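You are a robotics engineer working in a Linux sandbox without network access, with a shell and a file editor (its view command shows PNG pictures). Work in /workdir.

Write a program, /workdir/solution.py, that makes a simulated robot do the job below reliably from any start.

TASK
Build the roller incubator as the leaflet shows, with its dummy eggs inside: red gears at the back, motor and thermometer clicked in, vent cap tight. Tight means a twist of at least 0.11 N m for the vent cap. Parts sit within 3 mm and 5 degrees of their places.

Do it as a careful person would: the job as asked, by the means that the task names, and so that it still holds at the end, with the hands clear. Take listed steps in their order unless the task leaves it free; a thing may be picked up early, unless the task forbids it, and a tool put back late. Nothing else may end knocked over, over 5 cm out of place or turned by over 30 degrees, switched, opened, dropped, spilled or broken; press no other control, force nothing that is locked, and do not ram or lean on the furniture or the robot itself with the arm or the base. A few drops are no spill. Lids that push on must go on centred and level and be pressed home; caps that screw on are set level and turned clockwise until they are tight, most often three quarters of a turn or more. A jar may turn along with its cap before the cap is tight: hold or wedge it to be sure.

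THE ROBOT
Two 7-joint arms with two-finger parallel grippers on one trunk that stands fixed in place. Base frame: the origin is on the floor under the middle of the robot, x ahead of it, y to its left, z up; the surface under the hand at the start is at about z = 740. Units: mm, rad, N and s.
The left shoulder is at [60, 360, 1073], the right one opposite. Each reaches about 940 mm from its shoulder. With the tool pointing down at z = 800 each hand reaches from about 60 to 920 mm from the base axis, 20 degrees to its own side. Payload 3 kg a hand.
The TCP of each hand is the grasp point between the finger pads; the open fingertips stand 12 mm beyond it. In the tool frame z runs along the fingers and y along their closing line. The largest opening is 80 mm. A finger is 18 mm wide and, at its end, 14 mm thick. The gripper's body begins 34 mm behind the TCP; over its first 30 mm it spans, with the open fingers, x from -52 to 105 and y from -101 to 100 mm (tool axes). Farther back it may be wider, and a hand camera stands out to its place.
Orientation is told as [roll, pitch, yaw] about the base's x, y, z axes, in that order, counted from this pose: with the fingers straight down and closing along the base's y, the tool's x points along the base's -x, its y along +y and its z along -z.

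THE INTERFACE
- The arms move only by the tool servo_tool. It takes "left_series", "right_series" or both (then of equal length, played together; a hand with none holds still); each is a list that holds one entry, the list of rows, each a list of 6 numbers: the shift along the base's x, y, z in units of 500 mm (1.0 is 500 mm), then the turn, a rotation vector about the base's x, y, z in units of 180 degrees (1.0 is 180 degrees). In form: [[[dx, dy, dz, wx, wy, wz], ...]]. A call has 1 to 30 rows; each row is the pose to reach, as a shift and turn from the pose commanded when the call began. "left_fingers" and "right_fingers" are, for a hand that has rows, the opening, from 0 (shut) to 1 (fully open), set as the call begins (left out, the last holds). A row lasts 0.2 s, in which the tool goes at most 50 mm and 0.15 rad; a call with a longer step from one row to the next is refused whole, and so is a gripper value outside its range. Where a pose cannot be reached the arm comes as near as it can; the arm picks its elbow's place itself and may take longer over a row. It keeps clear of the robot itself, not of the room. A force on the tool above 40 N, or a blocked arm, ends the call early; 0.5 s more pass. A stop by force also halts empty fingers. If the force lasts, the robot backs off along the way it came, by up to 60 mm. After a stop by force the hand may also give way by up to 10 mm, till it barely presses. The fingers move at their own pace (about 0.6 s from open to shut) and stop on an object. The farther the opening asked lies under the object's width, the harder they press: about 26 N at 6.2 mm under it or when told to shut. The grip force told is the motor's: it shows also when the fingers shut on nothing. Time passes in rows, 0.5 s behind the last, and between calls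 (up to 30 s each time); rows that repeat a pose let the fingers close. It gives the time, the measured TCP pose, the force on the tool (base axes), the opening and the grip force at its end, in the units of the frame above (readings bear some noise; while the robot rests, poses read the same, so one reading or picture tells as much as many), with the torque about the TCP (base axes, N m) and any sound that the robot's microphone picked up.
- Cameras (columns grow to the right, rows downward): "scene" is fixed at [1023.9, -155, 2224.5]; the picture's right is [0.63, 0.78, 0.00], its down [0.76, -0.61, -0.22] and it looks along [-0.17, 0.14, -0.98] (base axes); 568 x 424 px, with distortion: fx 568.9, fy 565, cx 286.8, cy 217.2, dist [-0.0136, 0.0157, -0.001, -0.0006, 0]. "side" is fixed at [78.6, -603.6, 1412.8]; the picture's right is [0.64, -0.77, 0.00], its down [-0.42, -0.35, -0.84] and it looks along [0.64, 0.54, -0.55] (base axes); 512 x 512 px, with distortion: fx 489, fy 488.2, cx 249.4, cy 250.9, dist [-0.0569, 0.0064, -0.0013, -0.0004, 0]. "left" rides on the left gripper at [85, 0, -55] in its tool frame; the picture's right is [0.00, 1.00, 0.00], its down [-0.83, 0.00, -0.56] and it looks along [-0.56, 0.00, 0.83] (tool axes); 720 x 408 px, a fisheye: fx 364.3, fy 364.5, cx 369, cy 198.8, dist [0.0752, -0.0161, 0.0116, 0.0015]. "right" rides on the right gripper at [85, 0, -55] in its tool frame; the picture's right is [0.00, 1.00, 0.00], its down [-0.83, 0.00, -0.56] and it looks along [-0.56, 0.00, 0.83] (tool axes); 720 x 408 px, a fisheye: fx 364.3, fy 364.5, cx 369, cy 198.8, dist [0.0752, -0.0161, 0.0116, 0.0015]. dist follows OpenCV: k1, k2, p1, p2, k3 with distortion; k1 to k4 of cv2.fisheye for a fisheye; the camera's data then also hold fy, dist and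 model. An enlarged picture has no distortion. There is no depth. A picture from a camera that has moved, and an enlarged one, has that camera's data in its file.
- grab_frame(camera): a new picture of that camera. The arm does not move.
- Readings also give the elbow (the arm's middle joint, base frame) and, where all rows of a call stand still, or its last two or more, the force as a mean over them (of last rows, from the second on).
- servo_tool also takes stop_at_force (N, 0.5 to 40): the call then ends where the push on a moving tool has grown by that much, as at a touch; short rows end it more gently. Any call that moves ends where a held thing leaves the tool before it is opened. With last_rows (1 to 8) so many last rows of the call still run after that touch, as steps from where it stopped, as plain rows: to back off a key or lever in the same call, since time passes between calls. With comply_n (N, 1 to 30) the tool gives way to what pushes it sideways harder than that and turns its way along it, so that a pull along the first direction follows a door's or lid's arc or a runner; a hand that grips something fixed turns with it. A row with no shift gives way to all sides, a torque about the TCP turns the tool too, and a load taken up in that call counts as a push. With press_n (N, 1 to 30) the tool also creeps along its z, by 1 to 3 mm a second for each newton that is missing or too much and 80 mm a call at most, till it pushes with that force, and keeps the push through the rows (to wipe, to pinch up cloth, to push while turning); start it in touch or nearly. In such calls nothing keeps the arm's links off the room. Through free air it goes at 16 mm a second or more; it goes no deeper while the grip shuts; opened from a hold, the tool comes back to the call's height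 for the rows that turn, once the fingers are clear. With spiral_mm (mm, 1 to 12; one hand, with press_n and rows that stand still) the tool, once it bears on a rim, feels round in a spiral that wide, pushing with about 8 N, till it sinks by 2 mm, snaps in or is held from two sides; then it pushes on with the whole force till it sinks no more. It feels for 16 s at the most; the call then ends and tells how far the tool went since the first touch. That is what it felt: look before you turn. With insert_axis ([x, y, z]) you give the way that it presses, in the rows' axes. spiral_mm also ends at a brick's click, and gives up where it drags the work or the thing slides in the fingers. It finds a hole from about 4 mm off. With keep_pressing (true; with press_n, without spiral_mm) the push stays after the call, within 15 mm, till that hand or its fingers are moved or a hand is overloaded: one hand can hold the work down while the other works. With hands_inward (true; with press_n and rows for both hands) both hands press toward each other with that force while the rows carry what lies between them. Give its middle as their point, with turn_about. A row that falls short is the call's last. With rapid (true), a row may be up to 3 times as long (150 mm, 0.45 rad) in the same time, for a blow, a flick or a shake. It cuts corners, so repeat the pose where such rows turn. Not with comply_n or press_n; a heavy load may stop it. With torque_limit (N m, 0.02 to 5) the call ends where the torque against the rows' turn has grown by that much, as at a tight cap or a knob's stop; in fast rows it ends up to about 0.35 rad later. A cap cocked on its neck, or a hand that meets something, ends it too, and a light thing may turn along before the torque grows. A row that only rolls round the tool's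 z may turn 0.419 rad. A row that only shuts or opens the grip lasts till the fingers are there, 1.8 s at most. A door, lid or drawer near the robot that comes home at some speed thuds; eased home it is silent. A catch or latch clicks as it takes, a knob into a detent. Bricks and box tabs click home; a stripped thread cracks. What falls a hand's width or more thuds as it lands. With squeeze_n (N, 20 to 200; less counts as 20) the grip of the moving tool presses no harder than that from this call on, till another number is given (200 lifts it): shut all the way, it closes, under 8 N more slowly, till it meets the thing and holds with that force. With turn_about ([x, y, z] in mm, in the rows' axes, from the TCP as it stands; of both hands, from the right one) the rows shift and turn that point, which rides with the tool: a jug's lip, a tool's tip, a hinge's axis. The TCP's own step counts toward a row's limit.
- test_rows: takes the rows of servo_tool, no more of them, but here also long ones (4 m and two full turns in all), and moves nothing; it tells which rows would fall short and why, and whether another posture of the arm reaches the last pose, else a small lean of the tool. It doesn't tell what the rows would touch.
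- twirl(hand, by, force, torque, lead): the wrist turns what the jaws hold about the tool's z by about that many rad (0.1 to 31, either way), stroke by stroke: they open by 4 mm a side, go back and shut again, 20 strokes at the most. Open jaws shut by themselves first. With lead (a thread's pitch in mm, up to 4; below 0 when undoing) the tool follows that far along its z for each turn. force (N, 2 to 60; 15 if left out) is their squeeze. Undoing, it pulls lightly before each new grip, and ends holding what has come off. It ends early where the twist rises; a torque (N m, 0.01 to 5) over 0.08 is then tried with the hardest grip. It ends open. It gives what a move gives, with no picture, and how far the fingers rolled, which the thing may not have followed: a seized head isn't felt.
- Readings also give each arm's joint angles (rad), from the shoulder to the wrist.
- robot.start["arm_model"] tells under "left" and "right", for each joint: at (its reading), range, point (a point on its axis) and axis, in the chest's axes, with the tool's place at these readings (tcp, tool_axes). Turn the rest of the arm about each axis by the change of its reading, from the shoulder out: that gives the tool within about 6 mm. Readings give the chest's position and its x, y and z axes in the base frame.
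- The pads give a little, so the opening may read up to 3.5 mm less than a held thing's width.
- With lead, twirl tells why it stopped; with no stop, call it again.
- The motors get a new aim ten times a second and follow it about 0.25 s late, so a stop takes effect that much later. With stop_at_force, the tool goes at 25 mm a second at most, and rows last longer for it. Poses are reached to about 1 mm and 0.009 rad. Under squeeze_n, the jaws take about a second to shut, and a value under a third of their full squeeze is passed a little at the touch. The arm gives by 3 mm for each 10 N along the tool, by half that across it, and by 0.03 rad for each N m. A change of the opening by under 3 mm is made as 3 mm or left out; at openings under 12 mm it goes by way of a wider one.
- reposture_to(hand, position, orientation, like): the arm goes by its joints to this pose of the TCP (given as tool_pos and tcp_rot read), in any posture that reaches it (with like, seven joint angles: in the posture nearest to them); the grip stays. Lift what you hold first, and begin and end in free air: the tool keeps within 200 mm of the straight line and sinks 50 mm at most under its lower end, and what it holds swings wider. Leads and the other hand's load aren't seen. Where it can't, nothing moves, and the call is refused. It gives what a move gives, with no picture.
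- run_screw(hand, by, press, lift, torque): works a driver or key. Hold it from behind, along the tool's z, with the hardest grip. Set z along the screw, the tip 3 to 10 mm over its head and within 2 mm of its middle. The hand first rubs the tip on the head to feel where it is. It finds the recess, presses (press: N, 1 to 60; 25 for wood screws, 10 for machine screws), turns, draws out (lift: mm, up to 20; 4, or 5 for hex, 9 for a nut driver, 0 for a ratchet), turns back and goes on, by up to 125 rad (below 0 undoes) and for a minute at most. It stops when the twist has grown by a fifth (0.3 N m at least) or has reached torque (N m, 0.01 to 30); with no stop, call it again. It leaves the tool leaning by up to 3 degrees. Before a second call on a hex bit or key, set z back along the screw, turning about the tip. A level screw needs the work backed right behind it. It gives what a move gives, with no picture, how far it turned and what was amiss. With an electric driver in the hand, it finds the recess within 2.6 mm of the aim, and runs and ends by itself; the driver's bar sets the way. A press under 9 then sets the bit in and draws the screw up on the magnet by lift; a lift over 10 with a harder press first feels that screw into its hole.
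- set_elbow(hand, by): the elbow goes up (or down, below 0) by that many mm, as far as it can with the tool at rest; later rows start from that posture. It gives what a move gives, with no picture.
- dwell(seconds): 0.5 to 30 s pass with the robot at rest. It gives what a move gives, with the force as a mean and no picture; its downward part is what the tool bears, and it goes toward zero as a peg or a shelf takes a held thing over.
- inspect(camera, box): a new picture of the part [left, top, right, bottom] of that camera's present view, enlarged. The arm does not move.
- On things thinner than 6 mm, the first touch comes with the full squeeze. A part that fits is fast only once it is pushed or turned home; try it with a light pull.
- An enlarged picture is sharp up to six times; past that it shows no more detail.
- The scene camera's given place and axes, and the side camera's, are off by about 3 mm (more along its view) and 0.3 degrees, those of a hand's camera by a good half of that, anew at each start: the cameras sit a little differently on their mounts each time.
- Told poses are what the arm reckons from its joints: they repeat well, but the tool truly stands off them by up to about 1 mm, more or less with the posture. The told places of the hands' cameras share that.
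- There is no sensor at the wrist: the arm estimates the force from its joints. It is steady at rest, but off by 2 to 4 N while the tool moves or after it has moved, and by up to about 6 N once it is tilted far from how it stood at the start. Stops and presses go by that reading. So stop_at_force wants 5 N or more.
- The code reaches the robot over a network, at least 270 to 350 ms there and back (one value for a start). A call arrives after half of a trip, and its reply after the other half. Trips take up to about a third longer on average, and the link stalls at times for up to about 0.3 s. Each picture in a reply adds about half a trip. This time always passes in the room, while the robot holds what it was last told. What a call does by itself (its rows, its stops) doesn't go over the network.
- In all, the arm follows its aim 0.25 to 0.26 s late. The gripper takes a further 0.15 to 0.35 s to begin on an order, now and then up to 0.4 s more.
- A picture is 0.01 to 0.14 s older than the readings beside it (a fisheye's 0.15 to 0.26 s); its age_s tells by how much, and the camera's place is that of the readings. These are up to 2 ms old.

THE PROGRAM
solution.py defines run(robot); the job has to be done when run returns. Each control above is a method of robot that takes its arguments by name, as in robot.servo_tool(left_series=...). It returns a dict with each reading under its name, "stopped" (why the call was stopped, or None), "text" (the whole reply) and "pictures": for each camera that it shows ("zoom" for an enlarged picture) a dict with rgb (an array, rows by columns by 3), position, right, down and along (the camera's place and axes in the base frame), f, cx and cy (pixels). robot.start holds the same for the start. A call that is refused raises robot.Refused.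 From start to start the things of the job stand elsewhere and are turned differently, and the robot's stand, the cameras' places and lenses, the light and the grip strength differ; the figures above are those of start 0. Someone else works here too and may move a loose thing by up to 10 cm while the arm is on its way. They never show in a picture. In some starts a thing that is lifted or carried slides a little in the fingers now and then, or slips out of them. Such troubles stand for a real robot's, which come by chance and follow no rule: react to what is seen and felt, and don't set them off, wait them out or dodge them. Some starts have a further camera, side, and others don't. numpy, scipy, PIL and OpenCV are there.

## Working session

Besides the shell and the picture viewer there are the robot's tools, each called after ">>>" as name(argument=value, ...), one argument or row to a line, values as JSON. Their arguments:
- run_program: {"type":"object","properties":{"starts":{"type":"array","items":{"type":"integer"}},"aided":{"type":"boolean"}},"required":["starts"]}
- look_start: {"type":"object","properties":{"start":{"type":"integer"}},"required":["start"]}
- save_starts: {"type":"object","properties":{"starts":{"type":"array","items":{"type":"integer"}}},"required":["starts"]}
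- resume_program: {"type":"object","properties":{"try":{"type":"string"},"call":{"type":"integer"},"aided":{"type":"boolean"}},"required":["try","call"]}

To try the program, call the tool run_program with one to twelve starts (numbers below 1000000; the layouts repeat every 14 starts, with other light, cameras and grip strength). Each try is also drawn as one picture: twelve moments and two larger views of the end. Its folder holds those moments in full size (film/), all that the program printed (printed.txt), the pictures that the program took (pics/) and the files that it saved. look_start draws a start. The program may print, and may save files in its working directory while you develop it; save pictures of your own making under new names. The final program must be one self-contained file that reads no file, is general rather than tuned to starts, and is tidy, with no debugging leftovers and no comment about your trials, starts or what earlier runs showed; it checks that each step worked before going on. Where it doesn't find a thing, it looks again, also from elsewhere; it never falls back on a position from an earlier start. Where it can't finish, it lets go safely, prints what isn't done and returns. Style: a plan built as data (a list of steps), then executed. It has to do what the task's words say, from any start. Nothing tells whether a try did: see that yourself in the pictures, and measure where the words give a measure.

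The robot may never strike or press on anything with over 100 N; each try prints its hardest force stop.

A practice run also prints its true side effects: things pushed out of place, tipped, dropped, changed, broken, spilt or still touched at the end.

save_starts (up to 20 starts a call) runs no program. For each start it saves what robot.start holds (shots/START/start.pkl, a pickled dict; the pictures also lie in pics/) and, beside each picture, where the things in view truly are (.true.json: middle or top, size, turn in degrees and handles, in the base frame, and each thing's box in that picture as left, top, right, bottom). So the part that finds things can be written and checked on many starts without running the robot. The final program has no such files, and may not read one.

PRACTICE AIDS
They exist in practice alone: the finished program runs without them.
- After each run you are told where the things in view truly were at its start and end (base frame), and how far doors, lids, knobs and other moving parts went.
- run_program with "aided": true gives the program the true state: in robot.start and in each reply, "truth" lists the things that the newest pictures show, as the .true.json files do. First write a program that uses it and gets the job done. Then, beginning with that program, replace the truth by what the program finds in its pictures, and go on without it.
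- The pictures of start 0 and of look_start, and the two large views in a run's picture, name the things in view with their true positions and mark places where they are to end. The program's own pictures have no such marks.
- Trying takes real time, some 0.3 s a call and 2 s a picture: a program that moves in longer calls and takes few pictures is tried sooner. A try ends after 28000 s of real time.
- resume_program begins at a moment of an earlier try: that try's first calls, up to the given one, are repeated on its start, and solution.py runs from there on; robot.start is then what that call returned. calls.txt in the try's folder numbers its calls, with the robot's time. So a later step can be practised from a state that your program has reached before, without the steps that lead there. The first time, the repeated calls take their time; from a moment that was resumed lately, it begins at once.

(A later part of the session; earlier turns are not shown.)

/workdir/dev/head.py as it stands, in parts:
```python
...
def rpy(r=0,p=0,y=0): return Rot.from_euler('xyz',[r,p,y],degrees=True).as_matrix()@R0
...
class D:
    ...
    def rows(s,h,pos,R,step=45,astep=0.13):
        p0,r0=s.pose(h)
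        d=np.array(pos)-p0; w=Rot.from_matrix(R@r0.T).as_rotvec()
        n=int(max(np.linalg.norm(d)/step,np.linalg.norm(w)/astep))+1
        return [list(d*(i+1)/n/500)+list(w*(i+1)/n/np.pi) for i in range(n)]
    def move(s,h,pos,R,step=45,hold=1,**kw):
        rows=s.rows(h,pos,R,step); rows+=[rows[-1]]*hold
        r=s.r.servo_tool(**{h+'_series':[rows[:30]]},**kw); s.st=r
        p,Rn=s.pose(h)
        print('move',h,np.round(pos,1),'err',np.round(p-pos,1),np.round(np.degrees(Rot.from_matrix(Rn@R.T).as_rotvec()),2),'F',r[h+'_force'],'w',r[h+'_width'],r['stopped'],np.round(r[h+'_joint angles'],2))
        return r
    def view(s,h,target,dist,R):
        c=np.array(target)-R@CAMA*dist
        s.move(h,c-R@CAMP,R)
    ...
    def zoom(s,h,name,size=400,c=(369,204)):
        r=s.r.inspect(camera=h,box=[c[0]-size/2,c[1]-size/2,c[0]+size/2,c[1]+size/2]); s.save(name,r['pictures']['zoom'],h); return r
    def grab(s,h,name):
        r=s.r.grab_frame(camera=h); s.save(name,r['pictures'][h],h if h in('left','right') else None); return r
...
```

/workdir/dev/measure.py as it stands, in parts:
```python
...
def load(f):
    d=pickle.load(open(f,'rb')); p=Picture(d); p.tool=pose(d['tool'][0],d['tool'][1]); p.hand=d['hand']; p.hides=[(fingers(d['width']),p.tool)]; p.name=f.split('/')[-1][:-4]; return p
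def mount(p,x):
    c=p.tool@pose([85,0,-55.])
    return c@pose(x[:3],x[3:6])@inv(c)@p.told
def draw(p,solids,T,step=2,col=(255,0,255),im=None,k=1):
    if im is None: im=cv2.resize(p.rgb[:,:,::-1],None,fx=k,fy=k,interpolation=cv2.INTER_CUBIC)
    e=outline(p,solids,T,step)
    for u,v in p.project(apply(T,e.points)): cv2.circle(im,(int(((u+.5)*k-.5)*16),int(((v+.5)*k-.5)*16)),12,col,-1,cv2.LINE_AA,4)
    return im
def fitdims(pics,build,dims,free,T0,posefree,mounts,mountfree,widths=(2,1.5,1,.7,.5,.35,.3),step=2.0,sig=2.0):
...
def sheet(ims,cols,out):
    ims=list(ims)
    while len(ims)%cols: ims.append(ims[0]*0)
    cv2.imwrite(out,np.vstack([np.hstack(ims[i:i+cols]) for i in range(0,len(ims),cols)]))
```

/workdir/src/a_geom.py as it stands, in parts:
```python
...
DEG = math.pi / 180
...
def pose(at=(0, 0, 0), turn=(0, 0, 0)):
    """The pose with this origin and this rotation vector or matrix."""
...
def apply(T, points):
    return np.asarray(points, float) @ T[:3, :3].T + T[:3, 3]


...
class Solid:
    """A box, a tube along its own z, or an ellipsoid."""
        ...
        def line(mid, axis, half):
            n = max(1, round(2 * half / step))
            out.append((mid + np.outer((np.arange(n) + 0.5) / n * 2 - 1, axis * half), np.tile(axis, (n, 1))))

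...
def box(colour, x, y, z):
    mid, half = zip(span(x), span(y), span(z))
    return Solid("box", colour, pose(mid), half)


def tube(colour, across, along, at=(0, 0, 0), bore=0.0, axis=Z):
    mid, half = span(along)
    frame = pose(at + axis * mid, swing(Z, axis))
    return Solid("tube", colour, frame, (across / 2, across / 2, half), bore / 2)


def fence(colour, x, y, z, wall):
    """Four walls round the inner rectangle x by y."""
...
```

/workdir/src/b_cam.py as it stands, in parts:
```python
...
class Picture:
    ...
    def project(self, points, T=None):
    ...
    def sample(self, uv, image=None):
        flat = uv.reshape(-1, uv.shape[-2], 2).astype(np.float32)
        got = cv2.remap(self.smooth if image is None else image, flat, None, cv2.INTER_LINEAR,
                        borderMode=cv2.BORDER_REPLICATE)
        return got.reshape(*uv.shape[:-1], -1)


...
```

View /workdir/pics/s.png

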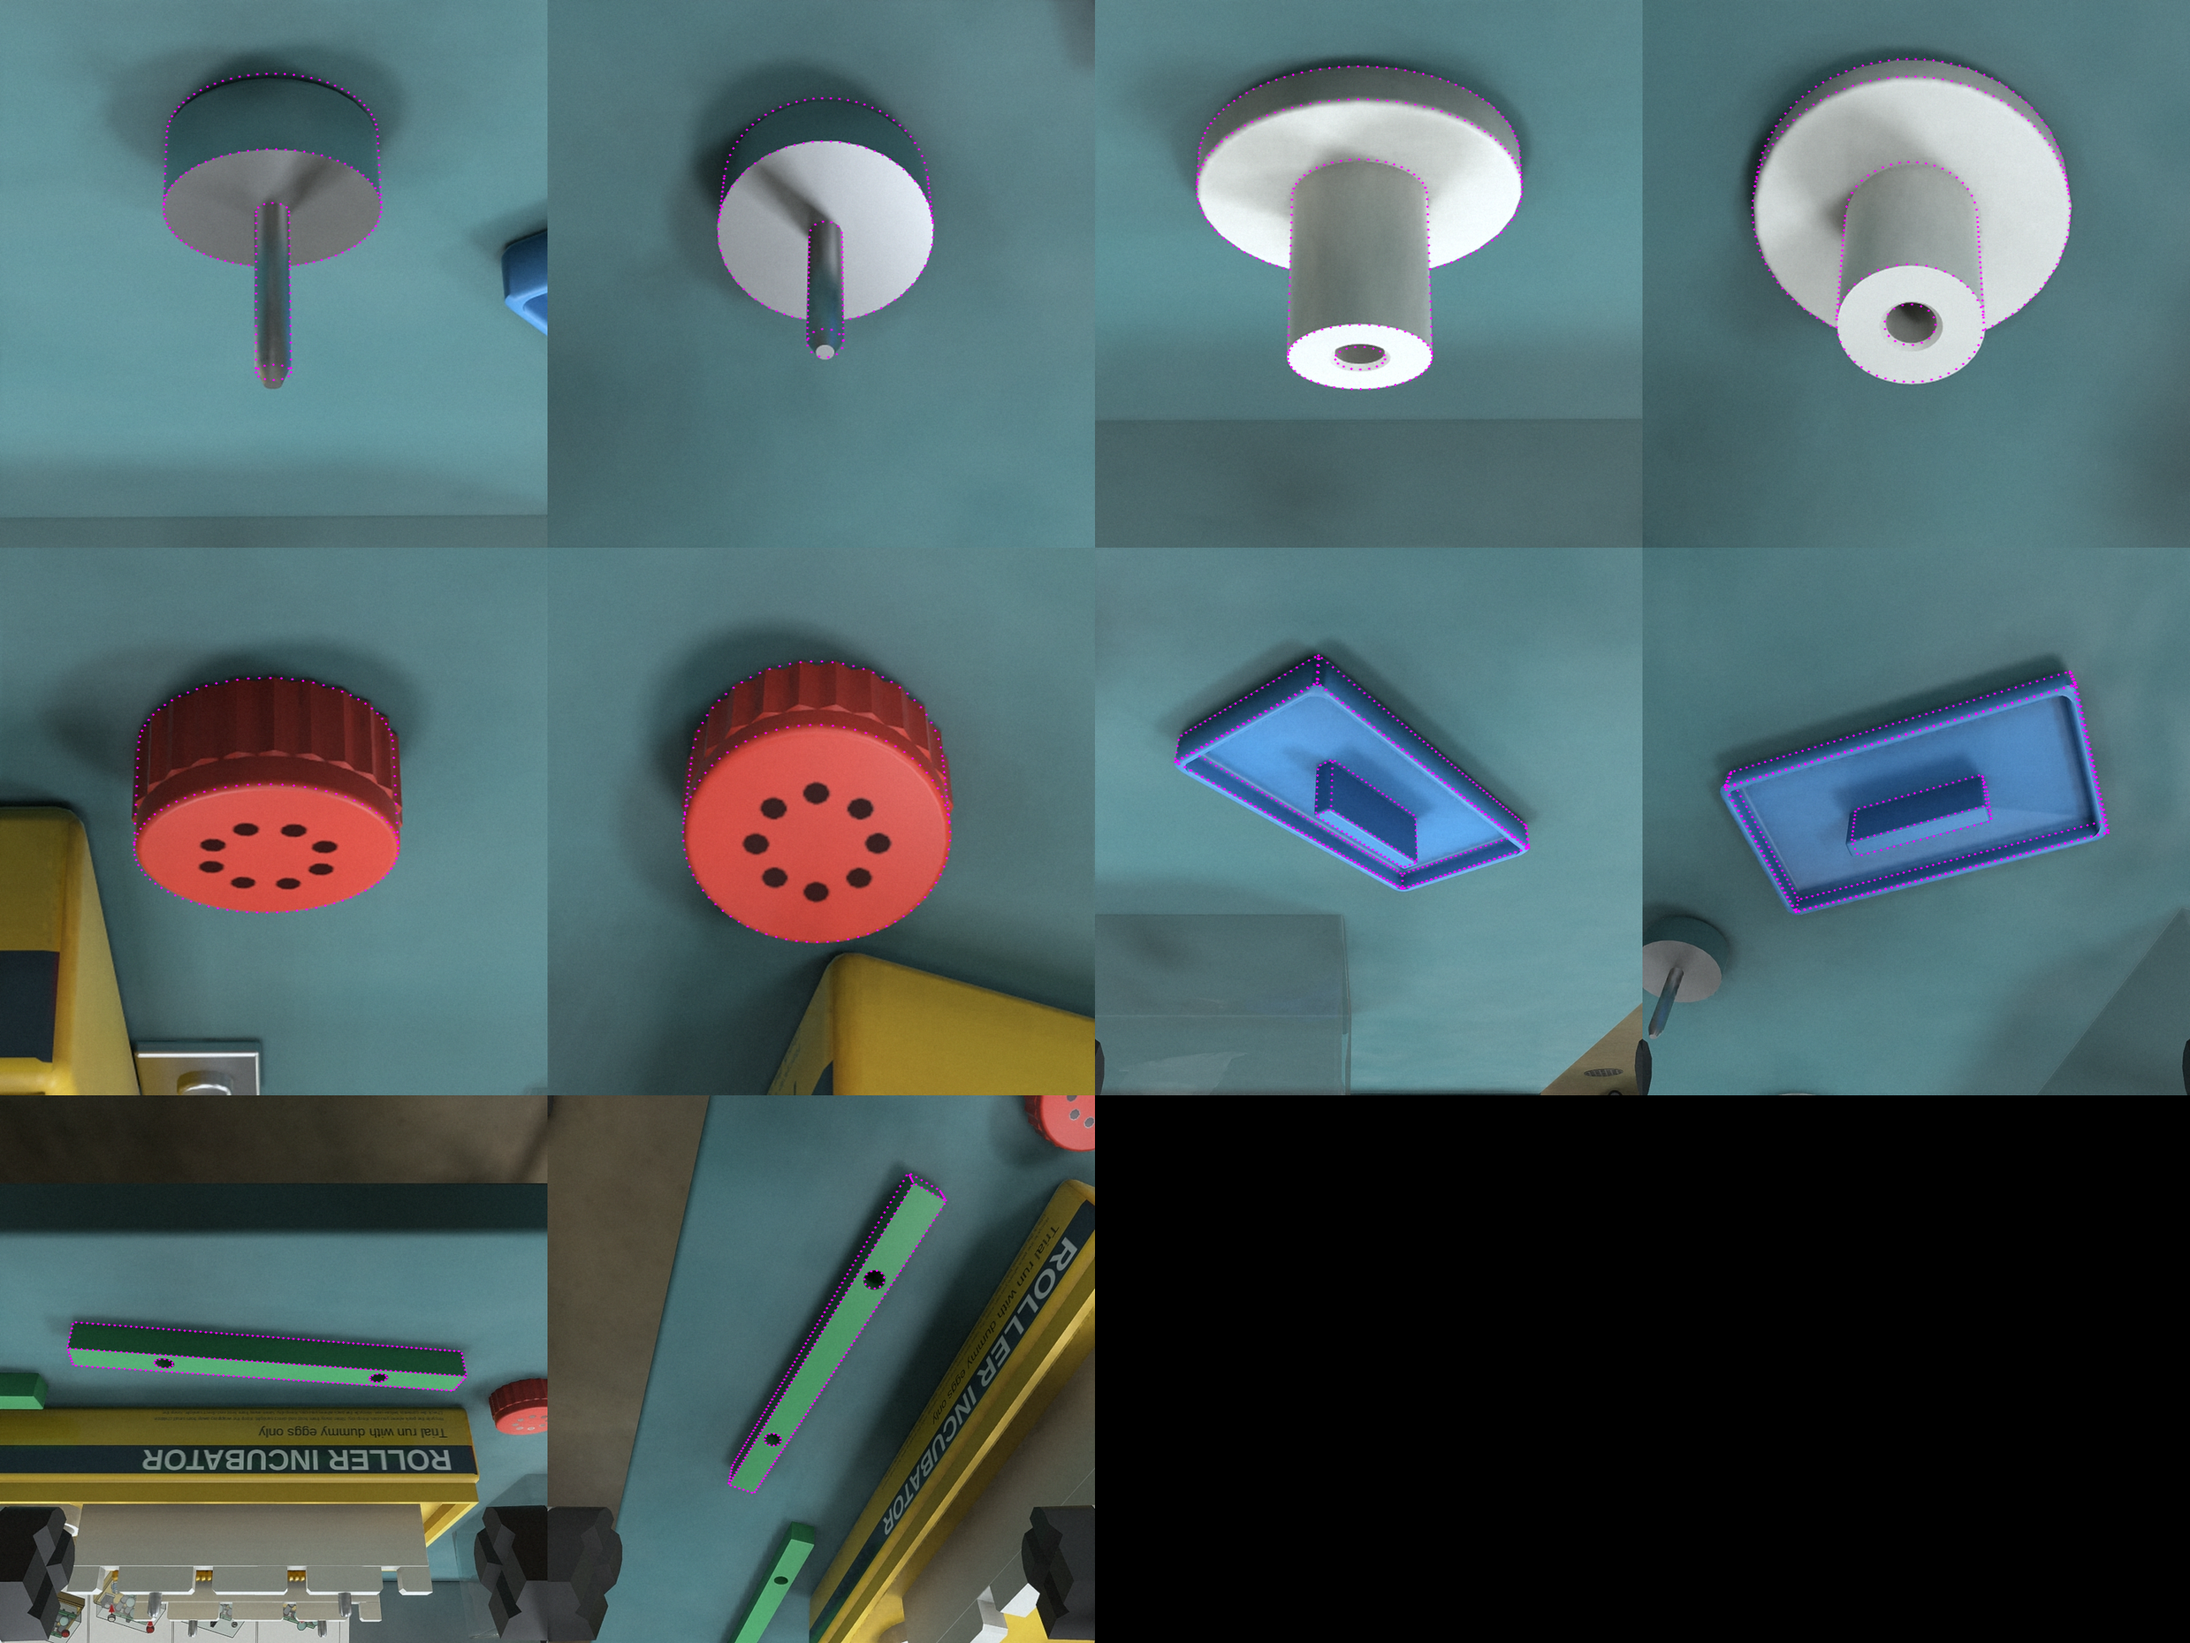

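View /workdir/pics/s2.png

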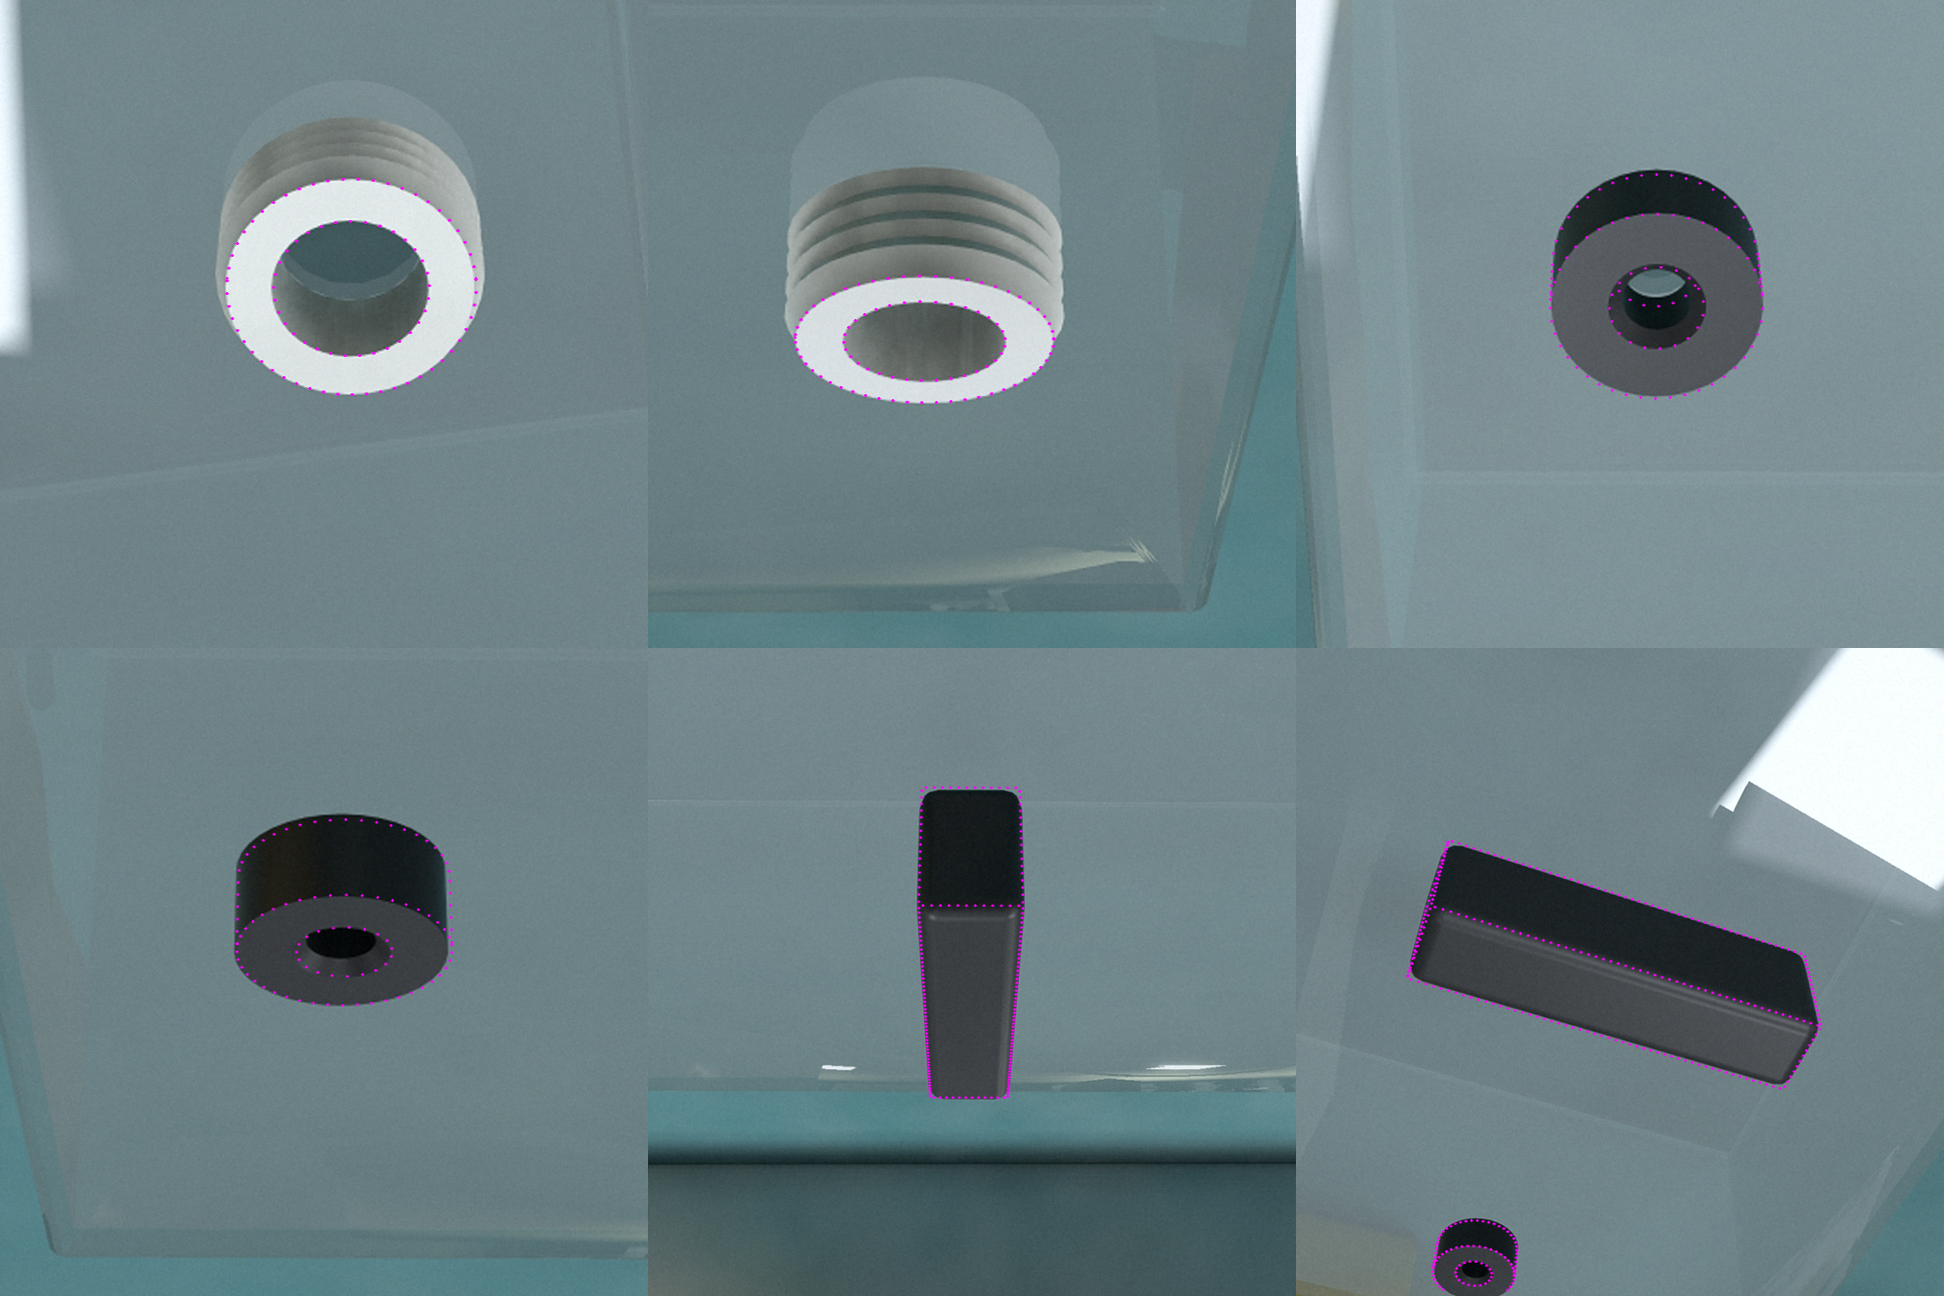

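```bash
cd /workdir; cat > tmp8.py <<'E'
exec(open('/workdir/dev/measure.py').read())
im=cv2.imread('runs/006_start12/above.png')
src=np.array([[192.5,236.0],[305.5,237.5],[191.5,407.5],[302.5,409.5],[97.5,263.5],[98.0,320.5],[331.5,324.0],[98.5,377]])
dst=np.array([[-68,-18],[-68,70],[68,-18],[68,70],[-45,-92],[0,-92],[0,92],[45,-92.]])
k=4
px=lambda p:np.c_[(140-p[:,1])*k,(100-p[:,0])*k]
H,_=cv2.findHomography(src,px(dst)); print(cv2.perspectiveTransform(src[None],H)[0]/k-px(dst)/k)
o=cv2.warpPerspective(im,H,(280*k,200*k),flags=cv2.INTER_CUBIC)
hsv=cv2.cvtColor(o,cv2.COLOR_BGR2HSV); m=((hsv[...,0]>60)&(hsv[...,0]<95)&(hsv[...,1]>15)&(hsv[...,1]<70)&(hsv[...,2]>100)).astype(np.uint8)
m=cv2.morphologyEx(m,cv2.MORPH_OPEN,np.ones((9,9)))
n,l,st,c=cv2.connectedComponentsWithStats(m)
for s in st[1:]:
    if s[4]>5000: print('x',100-(s[1]+s[3]/2)/k,'y',140-(s[0]+s[2]/2)/k,s[2]/k,s[3]/k)
for x,y in [(-30,70),(25,26),(-30,-18)]: cv2.ellipse(o,(int((140-y)*k),int((100-x)*k)),(19*k,24*k),0,0,360,(255,0,255),1)
cv2.imwrite('pics/s.png',o)
M={'right':np.zeros(6)}
d5='runs/005_start12/'
ims=[]
def go(name,files,build,dims,T0,pf,step=1.3,free=None,mf=False,sig=1.0,show=(1,2)):
    print('==',name); pics=[load(f+'.pkl') for f in files]
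    S,T,m=fitdims(pics,build,dims,free,T0,pf,{pics[0].hand:M[pics[0].hand]},mf,step=step,sig=sig)
    ims.extend(draw(pics[i],S,T,step,k=.9) for i in show); return m
PL=[2,2,1e-4,1e-6,1e-6,.03]; PLZ=[2,2,1e-4,1e-6,1e-6,1e-6]
def roller(y,z,s,d,D,G,f0,f1,m,g0,g1,a,A,h,hd):
    at=np.array([0,y,z]); t=lambda c,dd,p,q: tube(c,dd,(p*s,q*s),at,axis=X)
    return [t('grey',d,f1,g0),t('white',D,f0,f1),t('white',D,-m,m),t('red',G,g0,g1),t('steel',a,-A,A),t('white',hd,-h,f0),t('white',hd,g1,h)]
def rack(z,y0,y1,y2,y3,rx,rt,rl,rz,nz,nw,pw,pl,pz,**k):
    S=[box('white',pw,pl,(0,pz))]
    for s in(-1,1):
        x=(s*rx-rt/2,s*rx+rt/2); S.append(box('white',x,rl,(pz,nz)))
        e=[-rl/2]+[v for n in (-66,-22,22,66) for v in(n-nw/2,n+nw/2)]+[rl/2]
        S+=[box('white',x,(a,b),(nz,rz)) for a,b in zip(e[::2],e[1::2])]
    for y,s in zip((y0,y1,y2,y3),(1,-1,1,1)): S+=roller(y,z,s,**k)
    return S
m=go('rack',[d5+f'roll{i}' for i in range(3)]+[d5+f'egg{i}' for i in range(3)],rack,dict(z=24,y0=-66,y1=-22,y2=22,y3=66,rx=68,rt=10,rl=180,rz=26,nz=20,nw=9,pw=146,pl=176,pz=4,d=24,D=30,G=30,f0=-59,f1=-56,m=1.5,g0=53,g1=59,a=8,A=73,h=62,hd=13),pose([847,-235,740],Z*7*DEG),PL,step=2.1,mf=True,show=(0,1,2))
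M.update(m)
def eggs(z,a,b,p,W,L,H,fw,fl,fz):
    S=[box('white',W,L,(0,H))]
    for y in(-p,0,p): S+=[Solid('ball','egg',pose([0,y,z]),(a,b,b))]+fence('white',fl,(y-fw/2,y+fw/2),(H,fz),2)
    return S
go('egg',[d5+f'egg{i}' for i in range(3)],eggs,dict(z=25,a=24,b=19,p=60,W=60,L=180,H=4,fw=29,fl=36,fz=11),pose([712,-249,740]),PL,step=2.1,show=(1,))
go('pot',[d5+f'pot{i}' for i in range(3)],lambda D,H,d,L:[tube('blue',D,(0,H)),tube('white',d,(H,L))],dict(D=38,H=36,d=16,L=46),pose([708,-460,740]),PLZ,show=(1,))
go('motor',[d5+'motor0'],lambda H,d,L,A,B:[box('black',A,B,(-24,H)),tube('steel',d,(H,L))],dict(H=18,d=26,L=24,A=34,B=44),pose([825,-509,757],Z*-152*DEG)@pose(turn=Y*90*DEG),[1e-4,2,2,.03,1e-6,1e-6],show=(0,))
sheet(ims,3,'pics/s2.png')
E
time python3 tmp8.py
```

```text
[[-0.07 -0.27]
 [-0.24 -0.04]
 [ 0.02 -0.13]
 [-0.03 -0.22]
 [ 0.24  0.04]
 [ 0.02  0.12]
 [ 0.25  0.39]
 [-0.21  0.11]]
x 23.5 y 25.875 34.75 46.0
x -31.625 y 69.125 35.75 45.75
x -31.75 y -18.875 35.25 46.0
== rack
match [0.68 0.68 0.63 0.69 0.62 0.68]
z=24.17(0.04), y0=-65.50(0.02), y1=-22.77(0.02), y2=22.44(0.02), y3=66.46(0.02), rx=67.89(0.01), rt=10.26(0.02), rl=179.93(0.05), rz=26.20(0.03), nz=22.88(0.09), nw=8.01(0.04), pw=145.92(0.05), pl=178.75(0.05), pz=6.34(0.06), d=23.87(0.02), D=28.70(0.03), G=28.40(0.03), f0=-59.19(0.02), f1=-55.83(0.02), m=2.24(0.02), g0=50.81(0.02), g1=59.04(0.03), a=7.78(0.05), A=72.11(0.03), h=62.92(0.04), hd=12.33(0.05)
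pose [ 847.53 -234.46  740.  ] [0.  0.  7.1]
right [0.63 0.39 2.88] [ 0.03 -0.03 -0.36]
== egg
match [0.64 0.72 0.75]
z=25.88(0.03), a=23.89(0.03), b=18.92(0.02), p=59.83(0.02), W=59.77(0.04), L=179.04(0.06), H=5.97(0.03), fw=28.72(0.04), fl=35.61(0.05), fz=11.90(0.04)
pose [ 712.1  -248.84  740.  ] [ 0.   -0.   -0.22]
== pot
match [0.8  0.78 0.78]
D=37.51(0.03), H=34.15(0.05), d=15.66(0.05), L=45.47(0.06)
pose [ 708.35 -459.96  740.  ] [ 0. -0. -0.]
== motor
match [0.7]
H=16.56(0.11), d=24.75(0.14), L=22.99(0.12), A=33.66(0.29), B=43.12(0.07)
pose [ 824.3 -508.4  757. ] [ 111.95   27.36 -111.95]
real	0m11.081s
user	0m12.028s
sys	0m0.060s
```

View /workdir/pics/s.png

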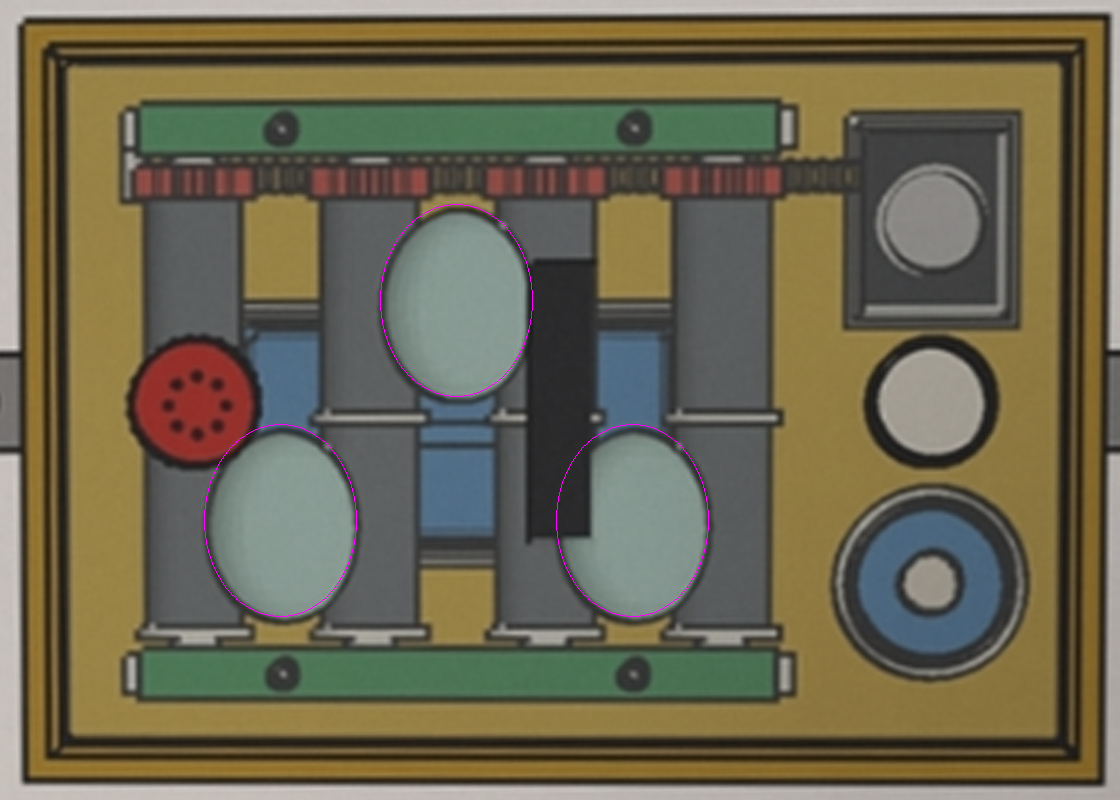

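View /workdir/pics/s2.png

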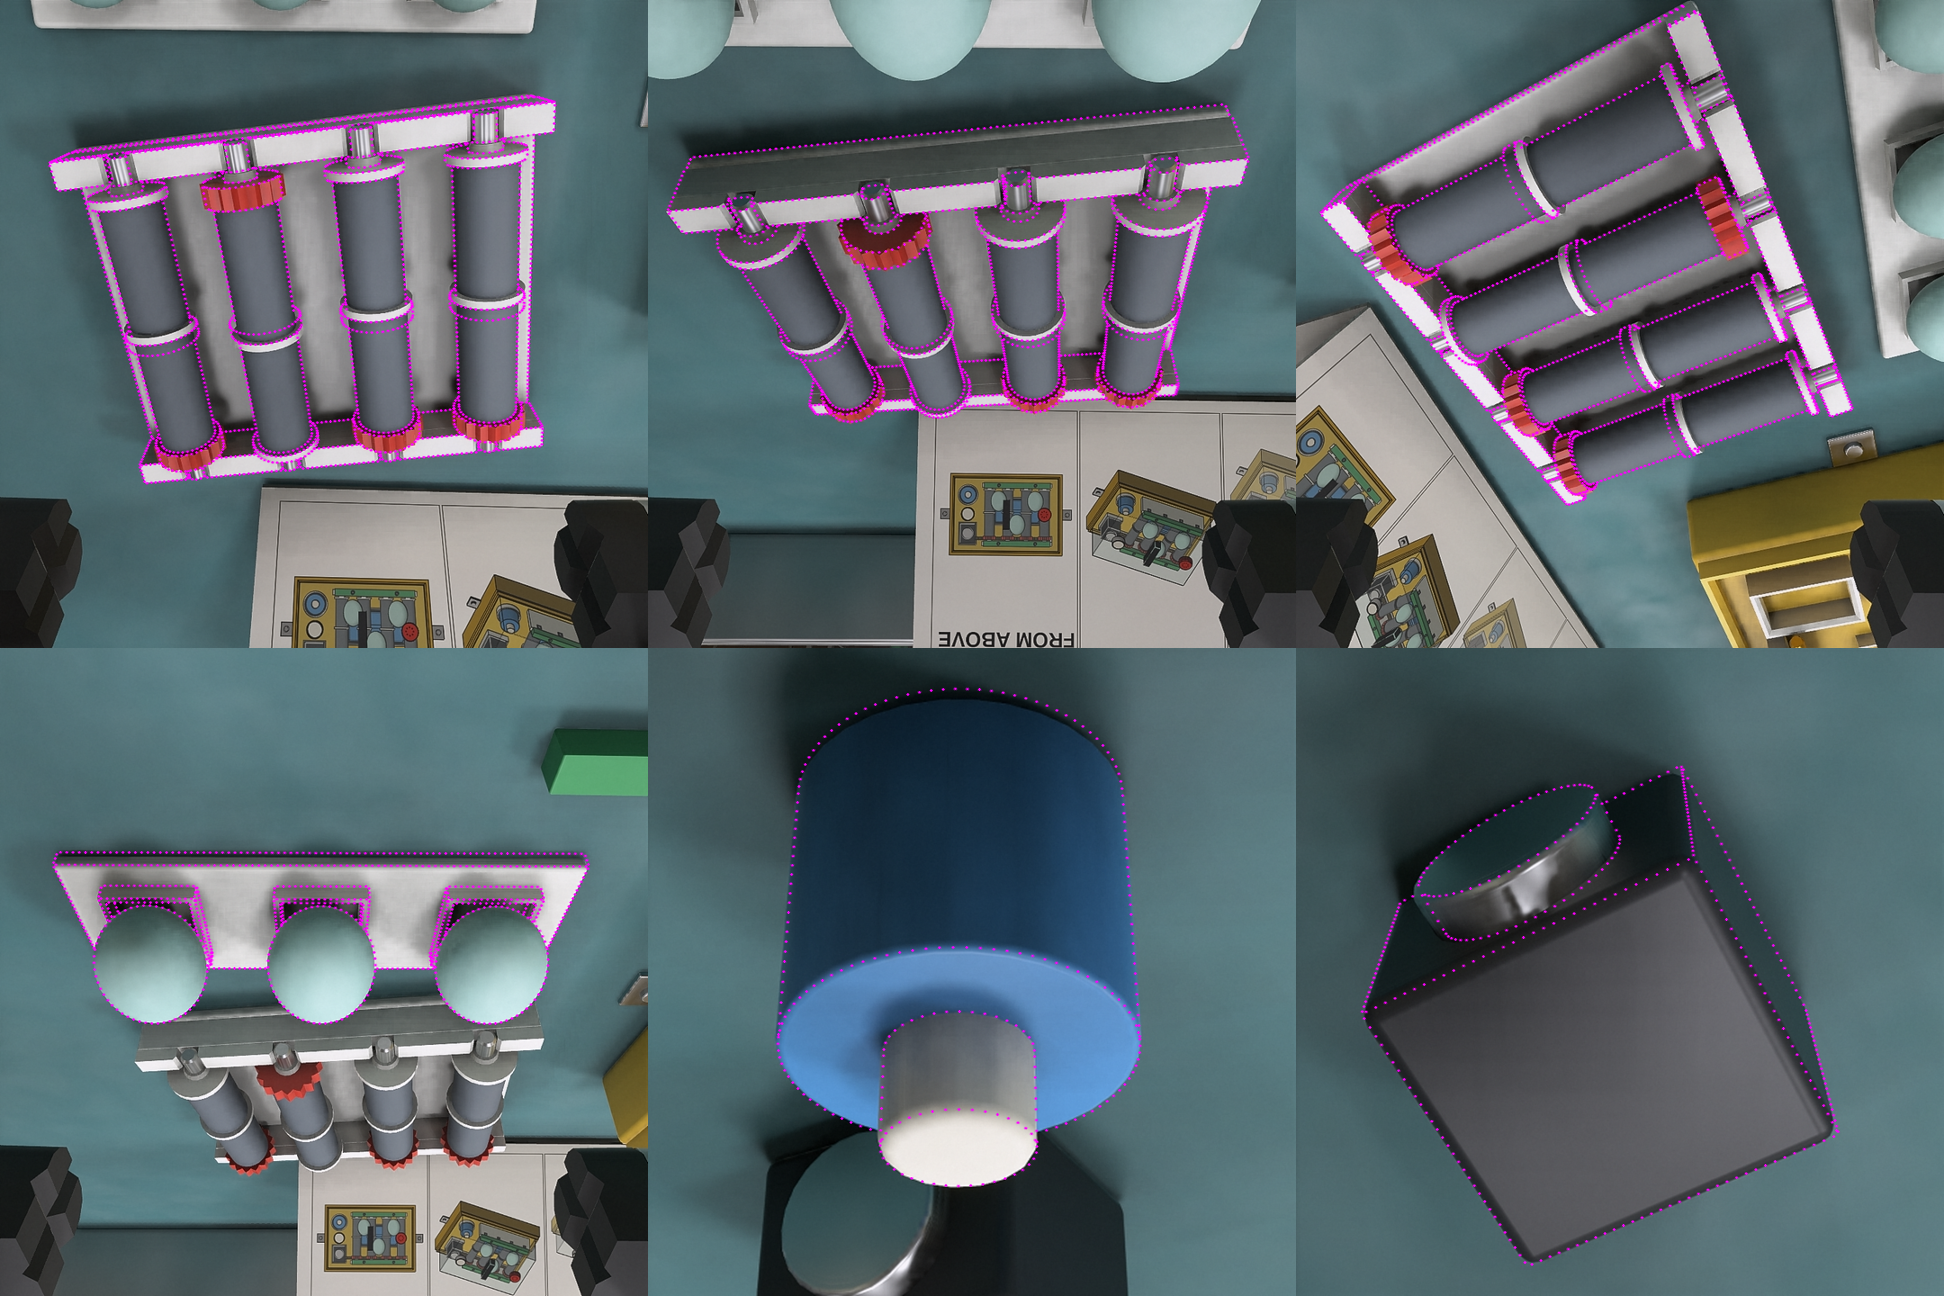

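```bash
cd /workdir; cat > tmp9.py <<'E'
exec(open('/workdir/dev/measure.py').read())
R0=np.diag([-1.,1,-1])
ims=[]
for j,y in enumerate([0,-90,-180]):
    p=load(f'runs/006_start12/hand{j}.pkl'); p.T=mount(p,np.r_[0.63,0.39,2.88,np.array([0.03,-0.03,-0.36])*DEG])
    T=pose([600,150,980],Z*y*DEG)@pose(turn=R0)
    # rectify on the tool's plane that faces the camera
    a=X if j!=1 else Y
    k=2; u,v=np.meshgrid(np.arange(-130,130,1/k),np.arange(30,-280,-1/k))
    P=u[...,None]*a+v[...,None]*Z
    o=p.sample(p.project(apply(T,P)),p.rgb)[...,::-1].copy()
    for t in range(-120,130,20): cv2.line(o,((t+130)*k,0),((t+130)*k,o.shape[0]),(0,255,255) if t==0 else (0,160,160),1); cv2.putText(o,str(t),((t+130)*k-10,10),0,.3,(0,0,255))
    for t in range(20,-280,-20): cv2.line(o,(0,(30-t)*k),(o.shape[1],(30-t)*k),(0,160,160),1); cv2.putText(o,str(t),(0,(30-t)*k),0,.3,(0,0,255))
    ims.append(o); print(p.eye)
sheet(ims,3,'pics/s.png')
E
python3 tmp9.py; cat dev/head.py > solution.py; cat >> solution.py <<'E'
def run(robot):
    d=D(robot)
    B=np.array([762,44.5,740])
    d.move('right',[520,-400,1100],rpy())
    for n,T,size,R in [('rim',[-86,110,48],80,rpy(0,-20,-90)),('notch',[-68,80,85],90,rpy(0,-35,0)),('sock',[45,-92,48],110,rpy(0,0,-45)),('ring',[-45,-92,48],110,rpy(0,0,0))]:
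        d.view('left',B+T,230,R); d.zoom('left',n,size)
    P=np.array([700,100,900.]); R=rpy()
    for i in range(4): d.move('left',P,R)
    P=P+[30,-40,-20]
    for i in range(4): d.move('left',P,R)
    P=P+[0,0,-10]
    for i in range(3): d.move('left',P,R,hold=3)
    P=P+[0.5,0.5,0]
    for i in range(3): d.move('left',P,R)
    # cover: weight, off-centre grip, dragging
    C=np.array([859.5,374.5,740]); R=rpy(0,-15,-0.6)
    d.move('left',C+[0,0,200],R,left_fingers=0.5); print(d.grab('left','c0')['truth'])
    d.move('left',C+[-20,0,108],R)
    r=d.move('left',C+[-20,0,108],R,left_fingers=0,hold=3); print(r['text']); d.grab('left','c1')
    r=d.move('left',C+[-20,0,148],R,hold=4); print(r['text']); print(d.grab('left','c2')['truth'])
    r=d.move('left',C+[-20,0,104],R,stop_at_force=8); print(r['text'])
    d.move('left',d.pose('left')[0],R,left_fingers=.5,hold=3)
    d.move('left',C+[-60,40,140],R)
    d.move('left',C+[-60,40,115],R,left_fingers=0)
    r=d.move('left',C+[-60,40,95],R,stop_at_force=6); print(r['text'])
    r=d.move('left',d.pose('left')[0]+[-40,0,0],R,step=5,press_n=10); print(r['text'])
    d.move('left',C+[-60,40,180],R,left_fingers=1); print(d.grab('left','c3')['truth'])
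    print(robot.test_rows(left_series=[d.rows('left',[950,484,850],rpy(0,-40,0))]))
E
```

```text
[ 600.6  -220.76 1018.87]
[ 600.7  -220.46 1018.87]
[ 600.7  -220.46 1018.87]
```

View /workdir/pics/s.png

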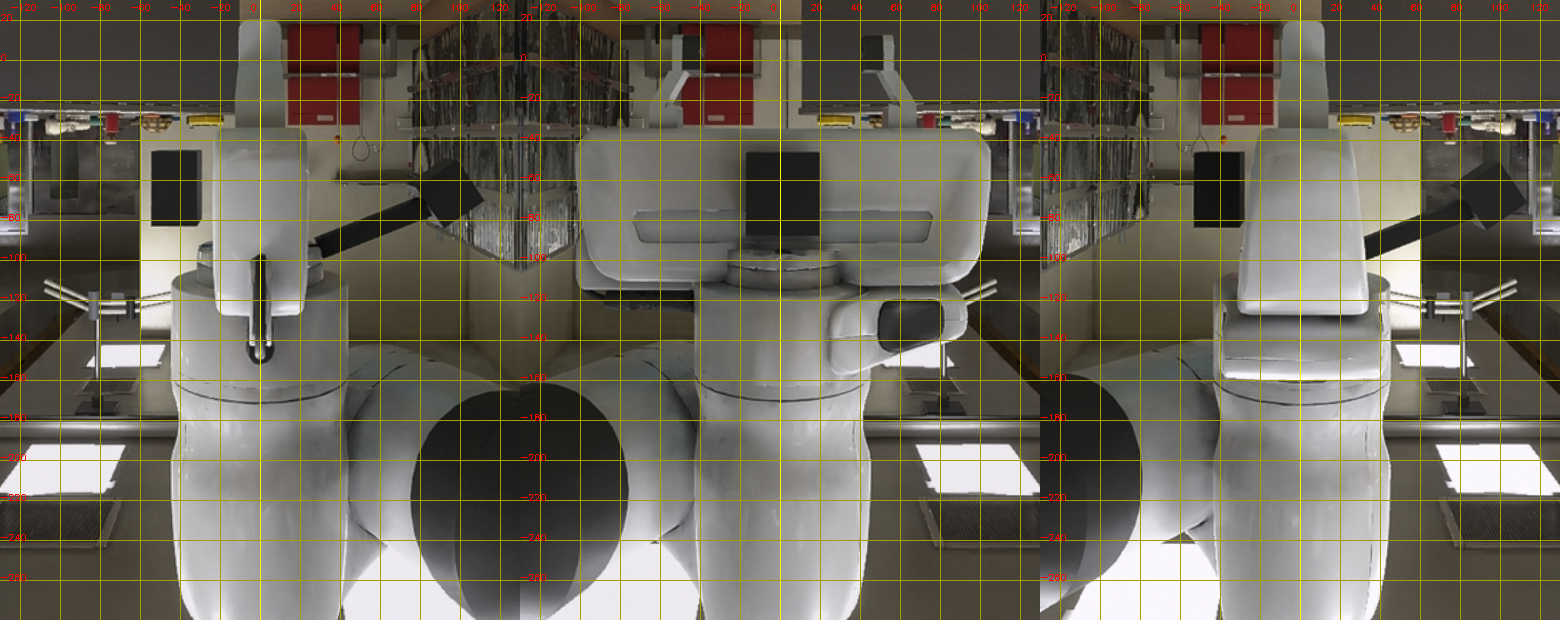

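>>> run_program(
  starts=[12],
  aided=true,
)

```text
start 12: the program ran to its end; ended at 52 s after 39 calls; force stops 0; side effects: none; picture: runs/007_start12/film.png
truly, at the start (base frame, mm): water pan middle [672.0, 513.0, 750.0], turned 38.0 degrees; wick pot middle [708.0, -460.0, 763.0], turned 63.0 degrees; egg roller middle [839.0, -169.0, 764.0], turned -83.0 degrees; egg roller middle [844.0, -212.0, 764.0], turned -83.0 degrees; egg roller middle [850.0, -257.0, 764.0], turned -83.0 degrees; egg roller middle [855.0, -300.0, 764.0], turned -83.0 degrees; keeper bar middle [614.0, 82.0, 746.0], turned -98.0 degrees; keeper bar middle [642.0, -105.0, 746.0], turned 89.0 degrees; dummy egg middle [712.0, -189.0, 765.0], turned -90.0 degrees; dummy egg middle [712.0, -249.0, 765.0], turned -90.0 degrees; dummy egg middle [712.0, -309.0, 765.0], turned -90.0 degrees; incubator cover middle [860.0, 375.0, 797.0], turned -91.0 degrees; turning motor middle [825.0, -509.0, 757.0], turned -152.0 degrees; vent cap middle [657.0, 204.0, 747.0], turned -70.0 degrees; stem thermometer middle [613.0, 419.0, 760.0], turned 78.0 degrees; thermometer stand middle [683.0, 322.0, 756.0], turned -90.0 degrees
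truly, at the end (base frame, mm): water pan middle [672.0, 513.0, 750.0], turned 38.0 degrees; wick pot middle [708.0, -460.0, 763.0], turned 63.0 degrees; egg roller middle [839.0, -169.0, 764.0], turned -83.0 degrees; egg roller middle [844.0, -212.0, 764.0], turned -83.0 degrees; egg roller middle [850.0, -257.0, 764.0], turned -83.0 degrees; egg roller middle [855.0, -300.0, 764.0], turned -83.0 degrees; keeper bar middle [614.0, 82.0, 746.0], turned -98.0 degrees; keeper bar middle [642.0, -105.0, 746.0], turned 89.0 degrees; dummy egg middle [712.0, -189.0, 765.0], turned -90.0 degrees; dummy egg middle [712.0, -249.0, 765.0], turned -90.0 degrees; dummy egg middle [712.0, -309.0, 765.0], turned -90.0 degrees; incubator cover middle [860.0, 375.0, 797.0], turned -91.0 degrees; turning motor middle [825.0, -509.0, 757.0], turned -152.0 degrees; vent cap middle [657.0, 204.0, 747.0], turned -70.0 degrees; stem thermometer middle [613.0, 419.0, 760.0], turned 78.0 degrees; leaflet middle [1052.0, -57.0, 873.0], turned -91.0 degrees
t hand would fall short': 'row 1, 2, 3, 4, 5, 6, 7, 8, 9, 10, 11 (row 1: joint 4 at its end (1 is at the shoulder); short by 39.0 mm and 0.07 rad; another posture of the arm reaches the last pose)', 'truth': [{'name': 'water pan', 'centre': [672.0, 513.0, 750.0], 'size': [110.0, 56.0, 21.0], 'yaw': 38.0, 'tilt': 0, 'foot_top_z': [740.0, 761.0]}, {'name': 'wick pot', 'centre': [708.0, -460.0, 763.0], 'size': [38.0, 38.0, 46.0], 'yaw': 63.0, 'tilt': 0, 'foot_top_z': [740.0, 786.0]}, {'name': 'egg roller', 'centre': [839.0, -169.0, 764.0], 'size': [30.0, 30.0, 146.0], 'yaw': -83.0, 'tilt': 90, 'foot_top_z': [747.0, 781.0]}, {'name': 'egg roller', 'centre': [844.0, -212.0, 764.0], 'size': [30.0, 30.0, 146.0], 'yaw': -83.0, 'tilt': 90, 'foot_top_z':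 [747.0, 781.0]}, {'name': 'egg roller', 'centre': [850.0, -257.0, 764.0], 'size': [30.0, 30.0, 146.0], 'yaw': -83.0, 'tilt': 90, 'foot_top_z': [747.0, 781.0]}, {'name': 'egg roller', 'centre': [855.0, -300.0, 764.0], 'size': [30.0, 30.0, 146.0], 'yaw': -83.0, 'tilt': 90, 'foot_top_z': [747.0, 781.0]}, {'name': 'keeper bar', 'centre': [614.0, 82.0, 746.0], 'size': [160.0, 13.0, 12.0], 'yaw': -98.0, 'tilt': 0, 'foot_top_z': [740.0, 752.0]}, {'name': 'keeper bar', 'centre': [642.0, -105.0, 746.0], 'size': [160.0, 13.0, 12.0], 'yaw': 89.0, 'tilt': 0, 'foot_top_z': [740.0, 752.0]}, {'name': 'dummy egg', 'centre': [712.0, -189.0, 765.0], 'size': [38.0, 38.0, 48.0], 'yaw': -90.0, 'tilt': 90, 'foot_top_z': [746.0, 784.0]}, {'name': 'dummy egg', 'centre': [712.0, -249.0, 765.0], 'size': [38.0, 38.0, 48.0], 'yaw': -90.0, 'tilt': 90, 'foot_top_z': [746.0, 784.0]}, {'name': 'dummy egg', 'centre': [712.0, -309.0, 765.0], 'size': [38.0, 38.0, 48.0], 'yaw': -90.0, 'tilt': 90, 'foot_top_z': [746.0, 784.0]}, {'name': 'incubator cover', 'centre': [860.0, 375.0, 797.0], 'size': [250.0, 170.0, 114.0], 'yaw': -91.0, 'tilt': 0, 'foot_top_z': [740.0, 854.0]}, {'name': 'turning motor', 'centre': [825.0, -509.0, 757.0], 'size': [34.0, 44.0, 48.0], 'yaw': -152.0, 'tilt': 90, 'foot_top_z': [740.0, 774.0]}, {'name': 'vent cap', 'centre': [657.0, 204.0, 747.0], 'size': [33.0, 33.0, 15.0], 'yaw': -70.0, 'tilt': 0, 'foot_top_z': [740.0, 755.0]}, {'name': 'stem thermometer', 'centre': [613.0, 419.0, 760.0], 'size': [32.0, 32.0, 41.0], 'yaw': 78.0, 'tilt': 180, 'foot_top_z': [740.0, 781.0]}, {'name': 'leaflet', 'centre': [1052.0, -57.0, 873.0], 'size': [420.0, 193.0, 265.0], 'yaw': -91.0, 'tilt': 0, 'foot_top_z': [740.0, 1005.0]}], 'pictures': {}}
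```

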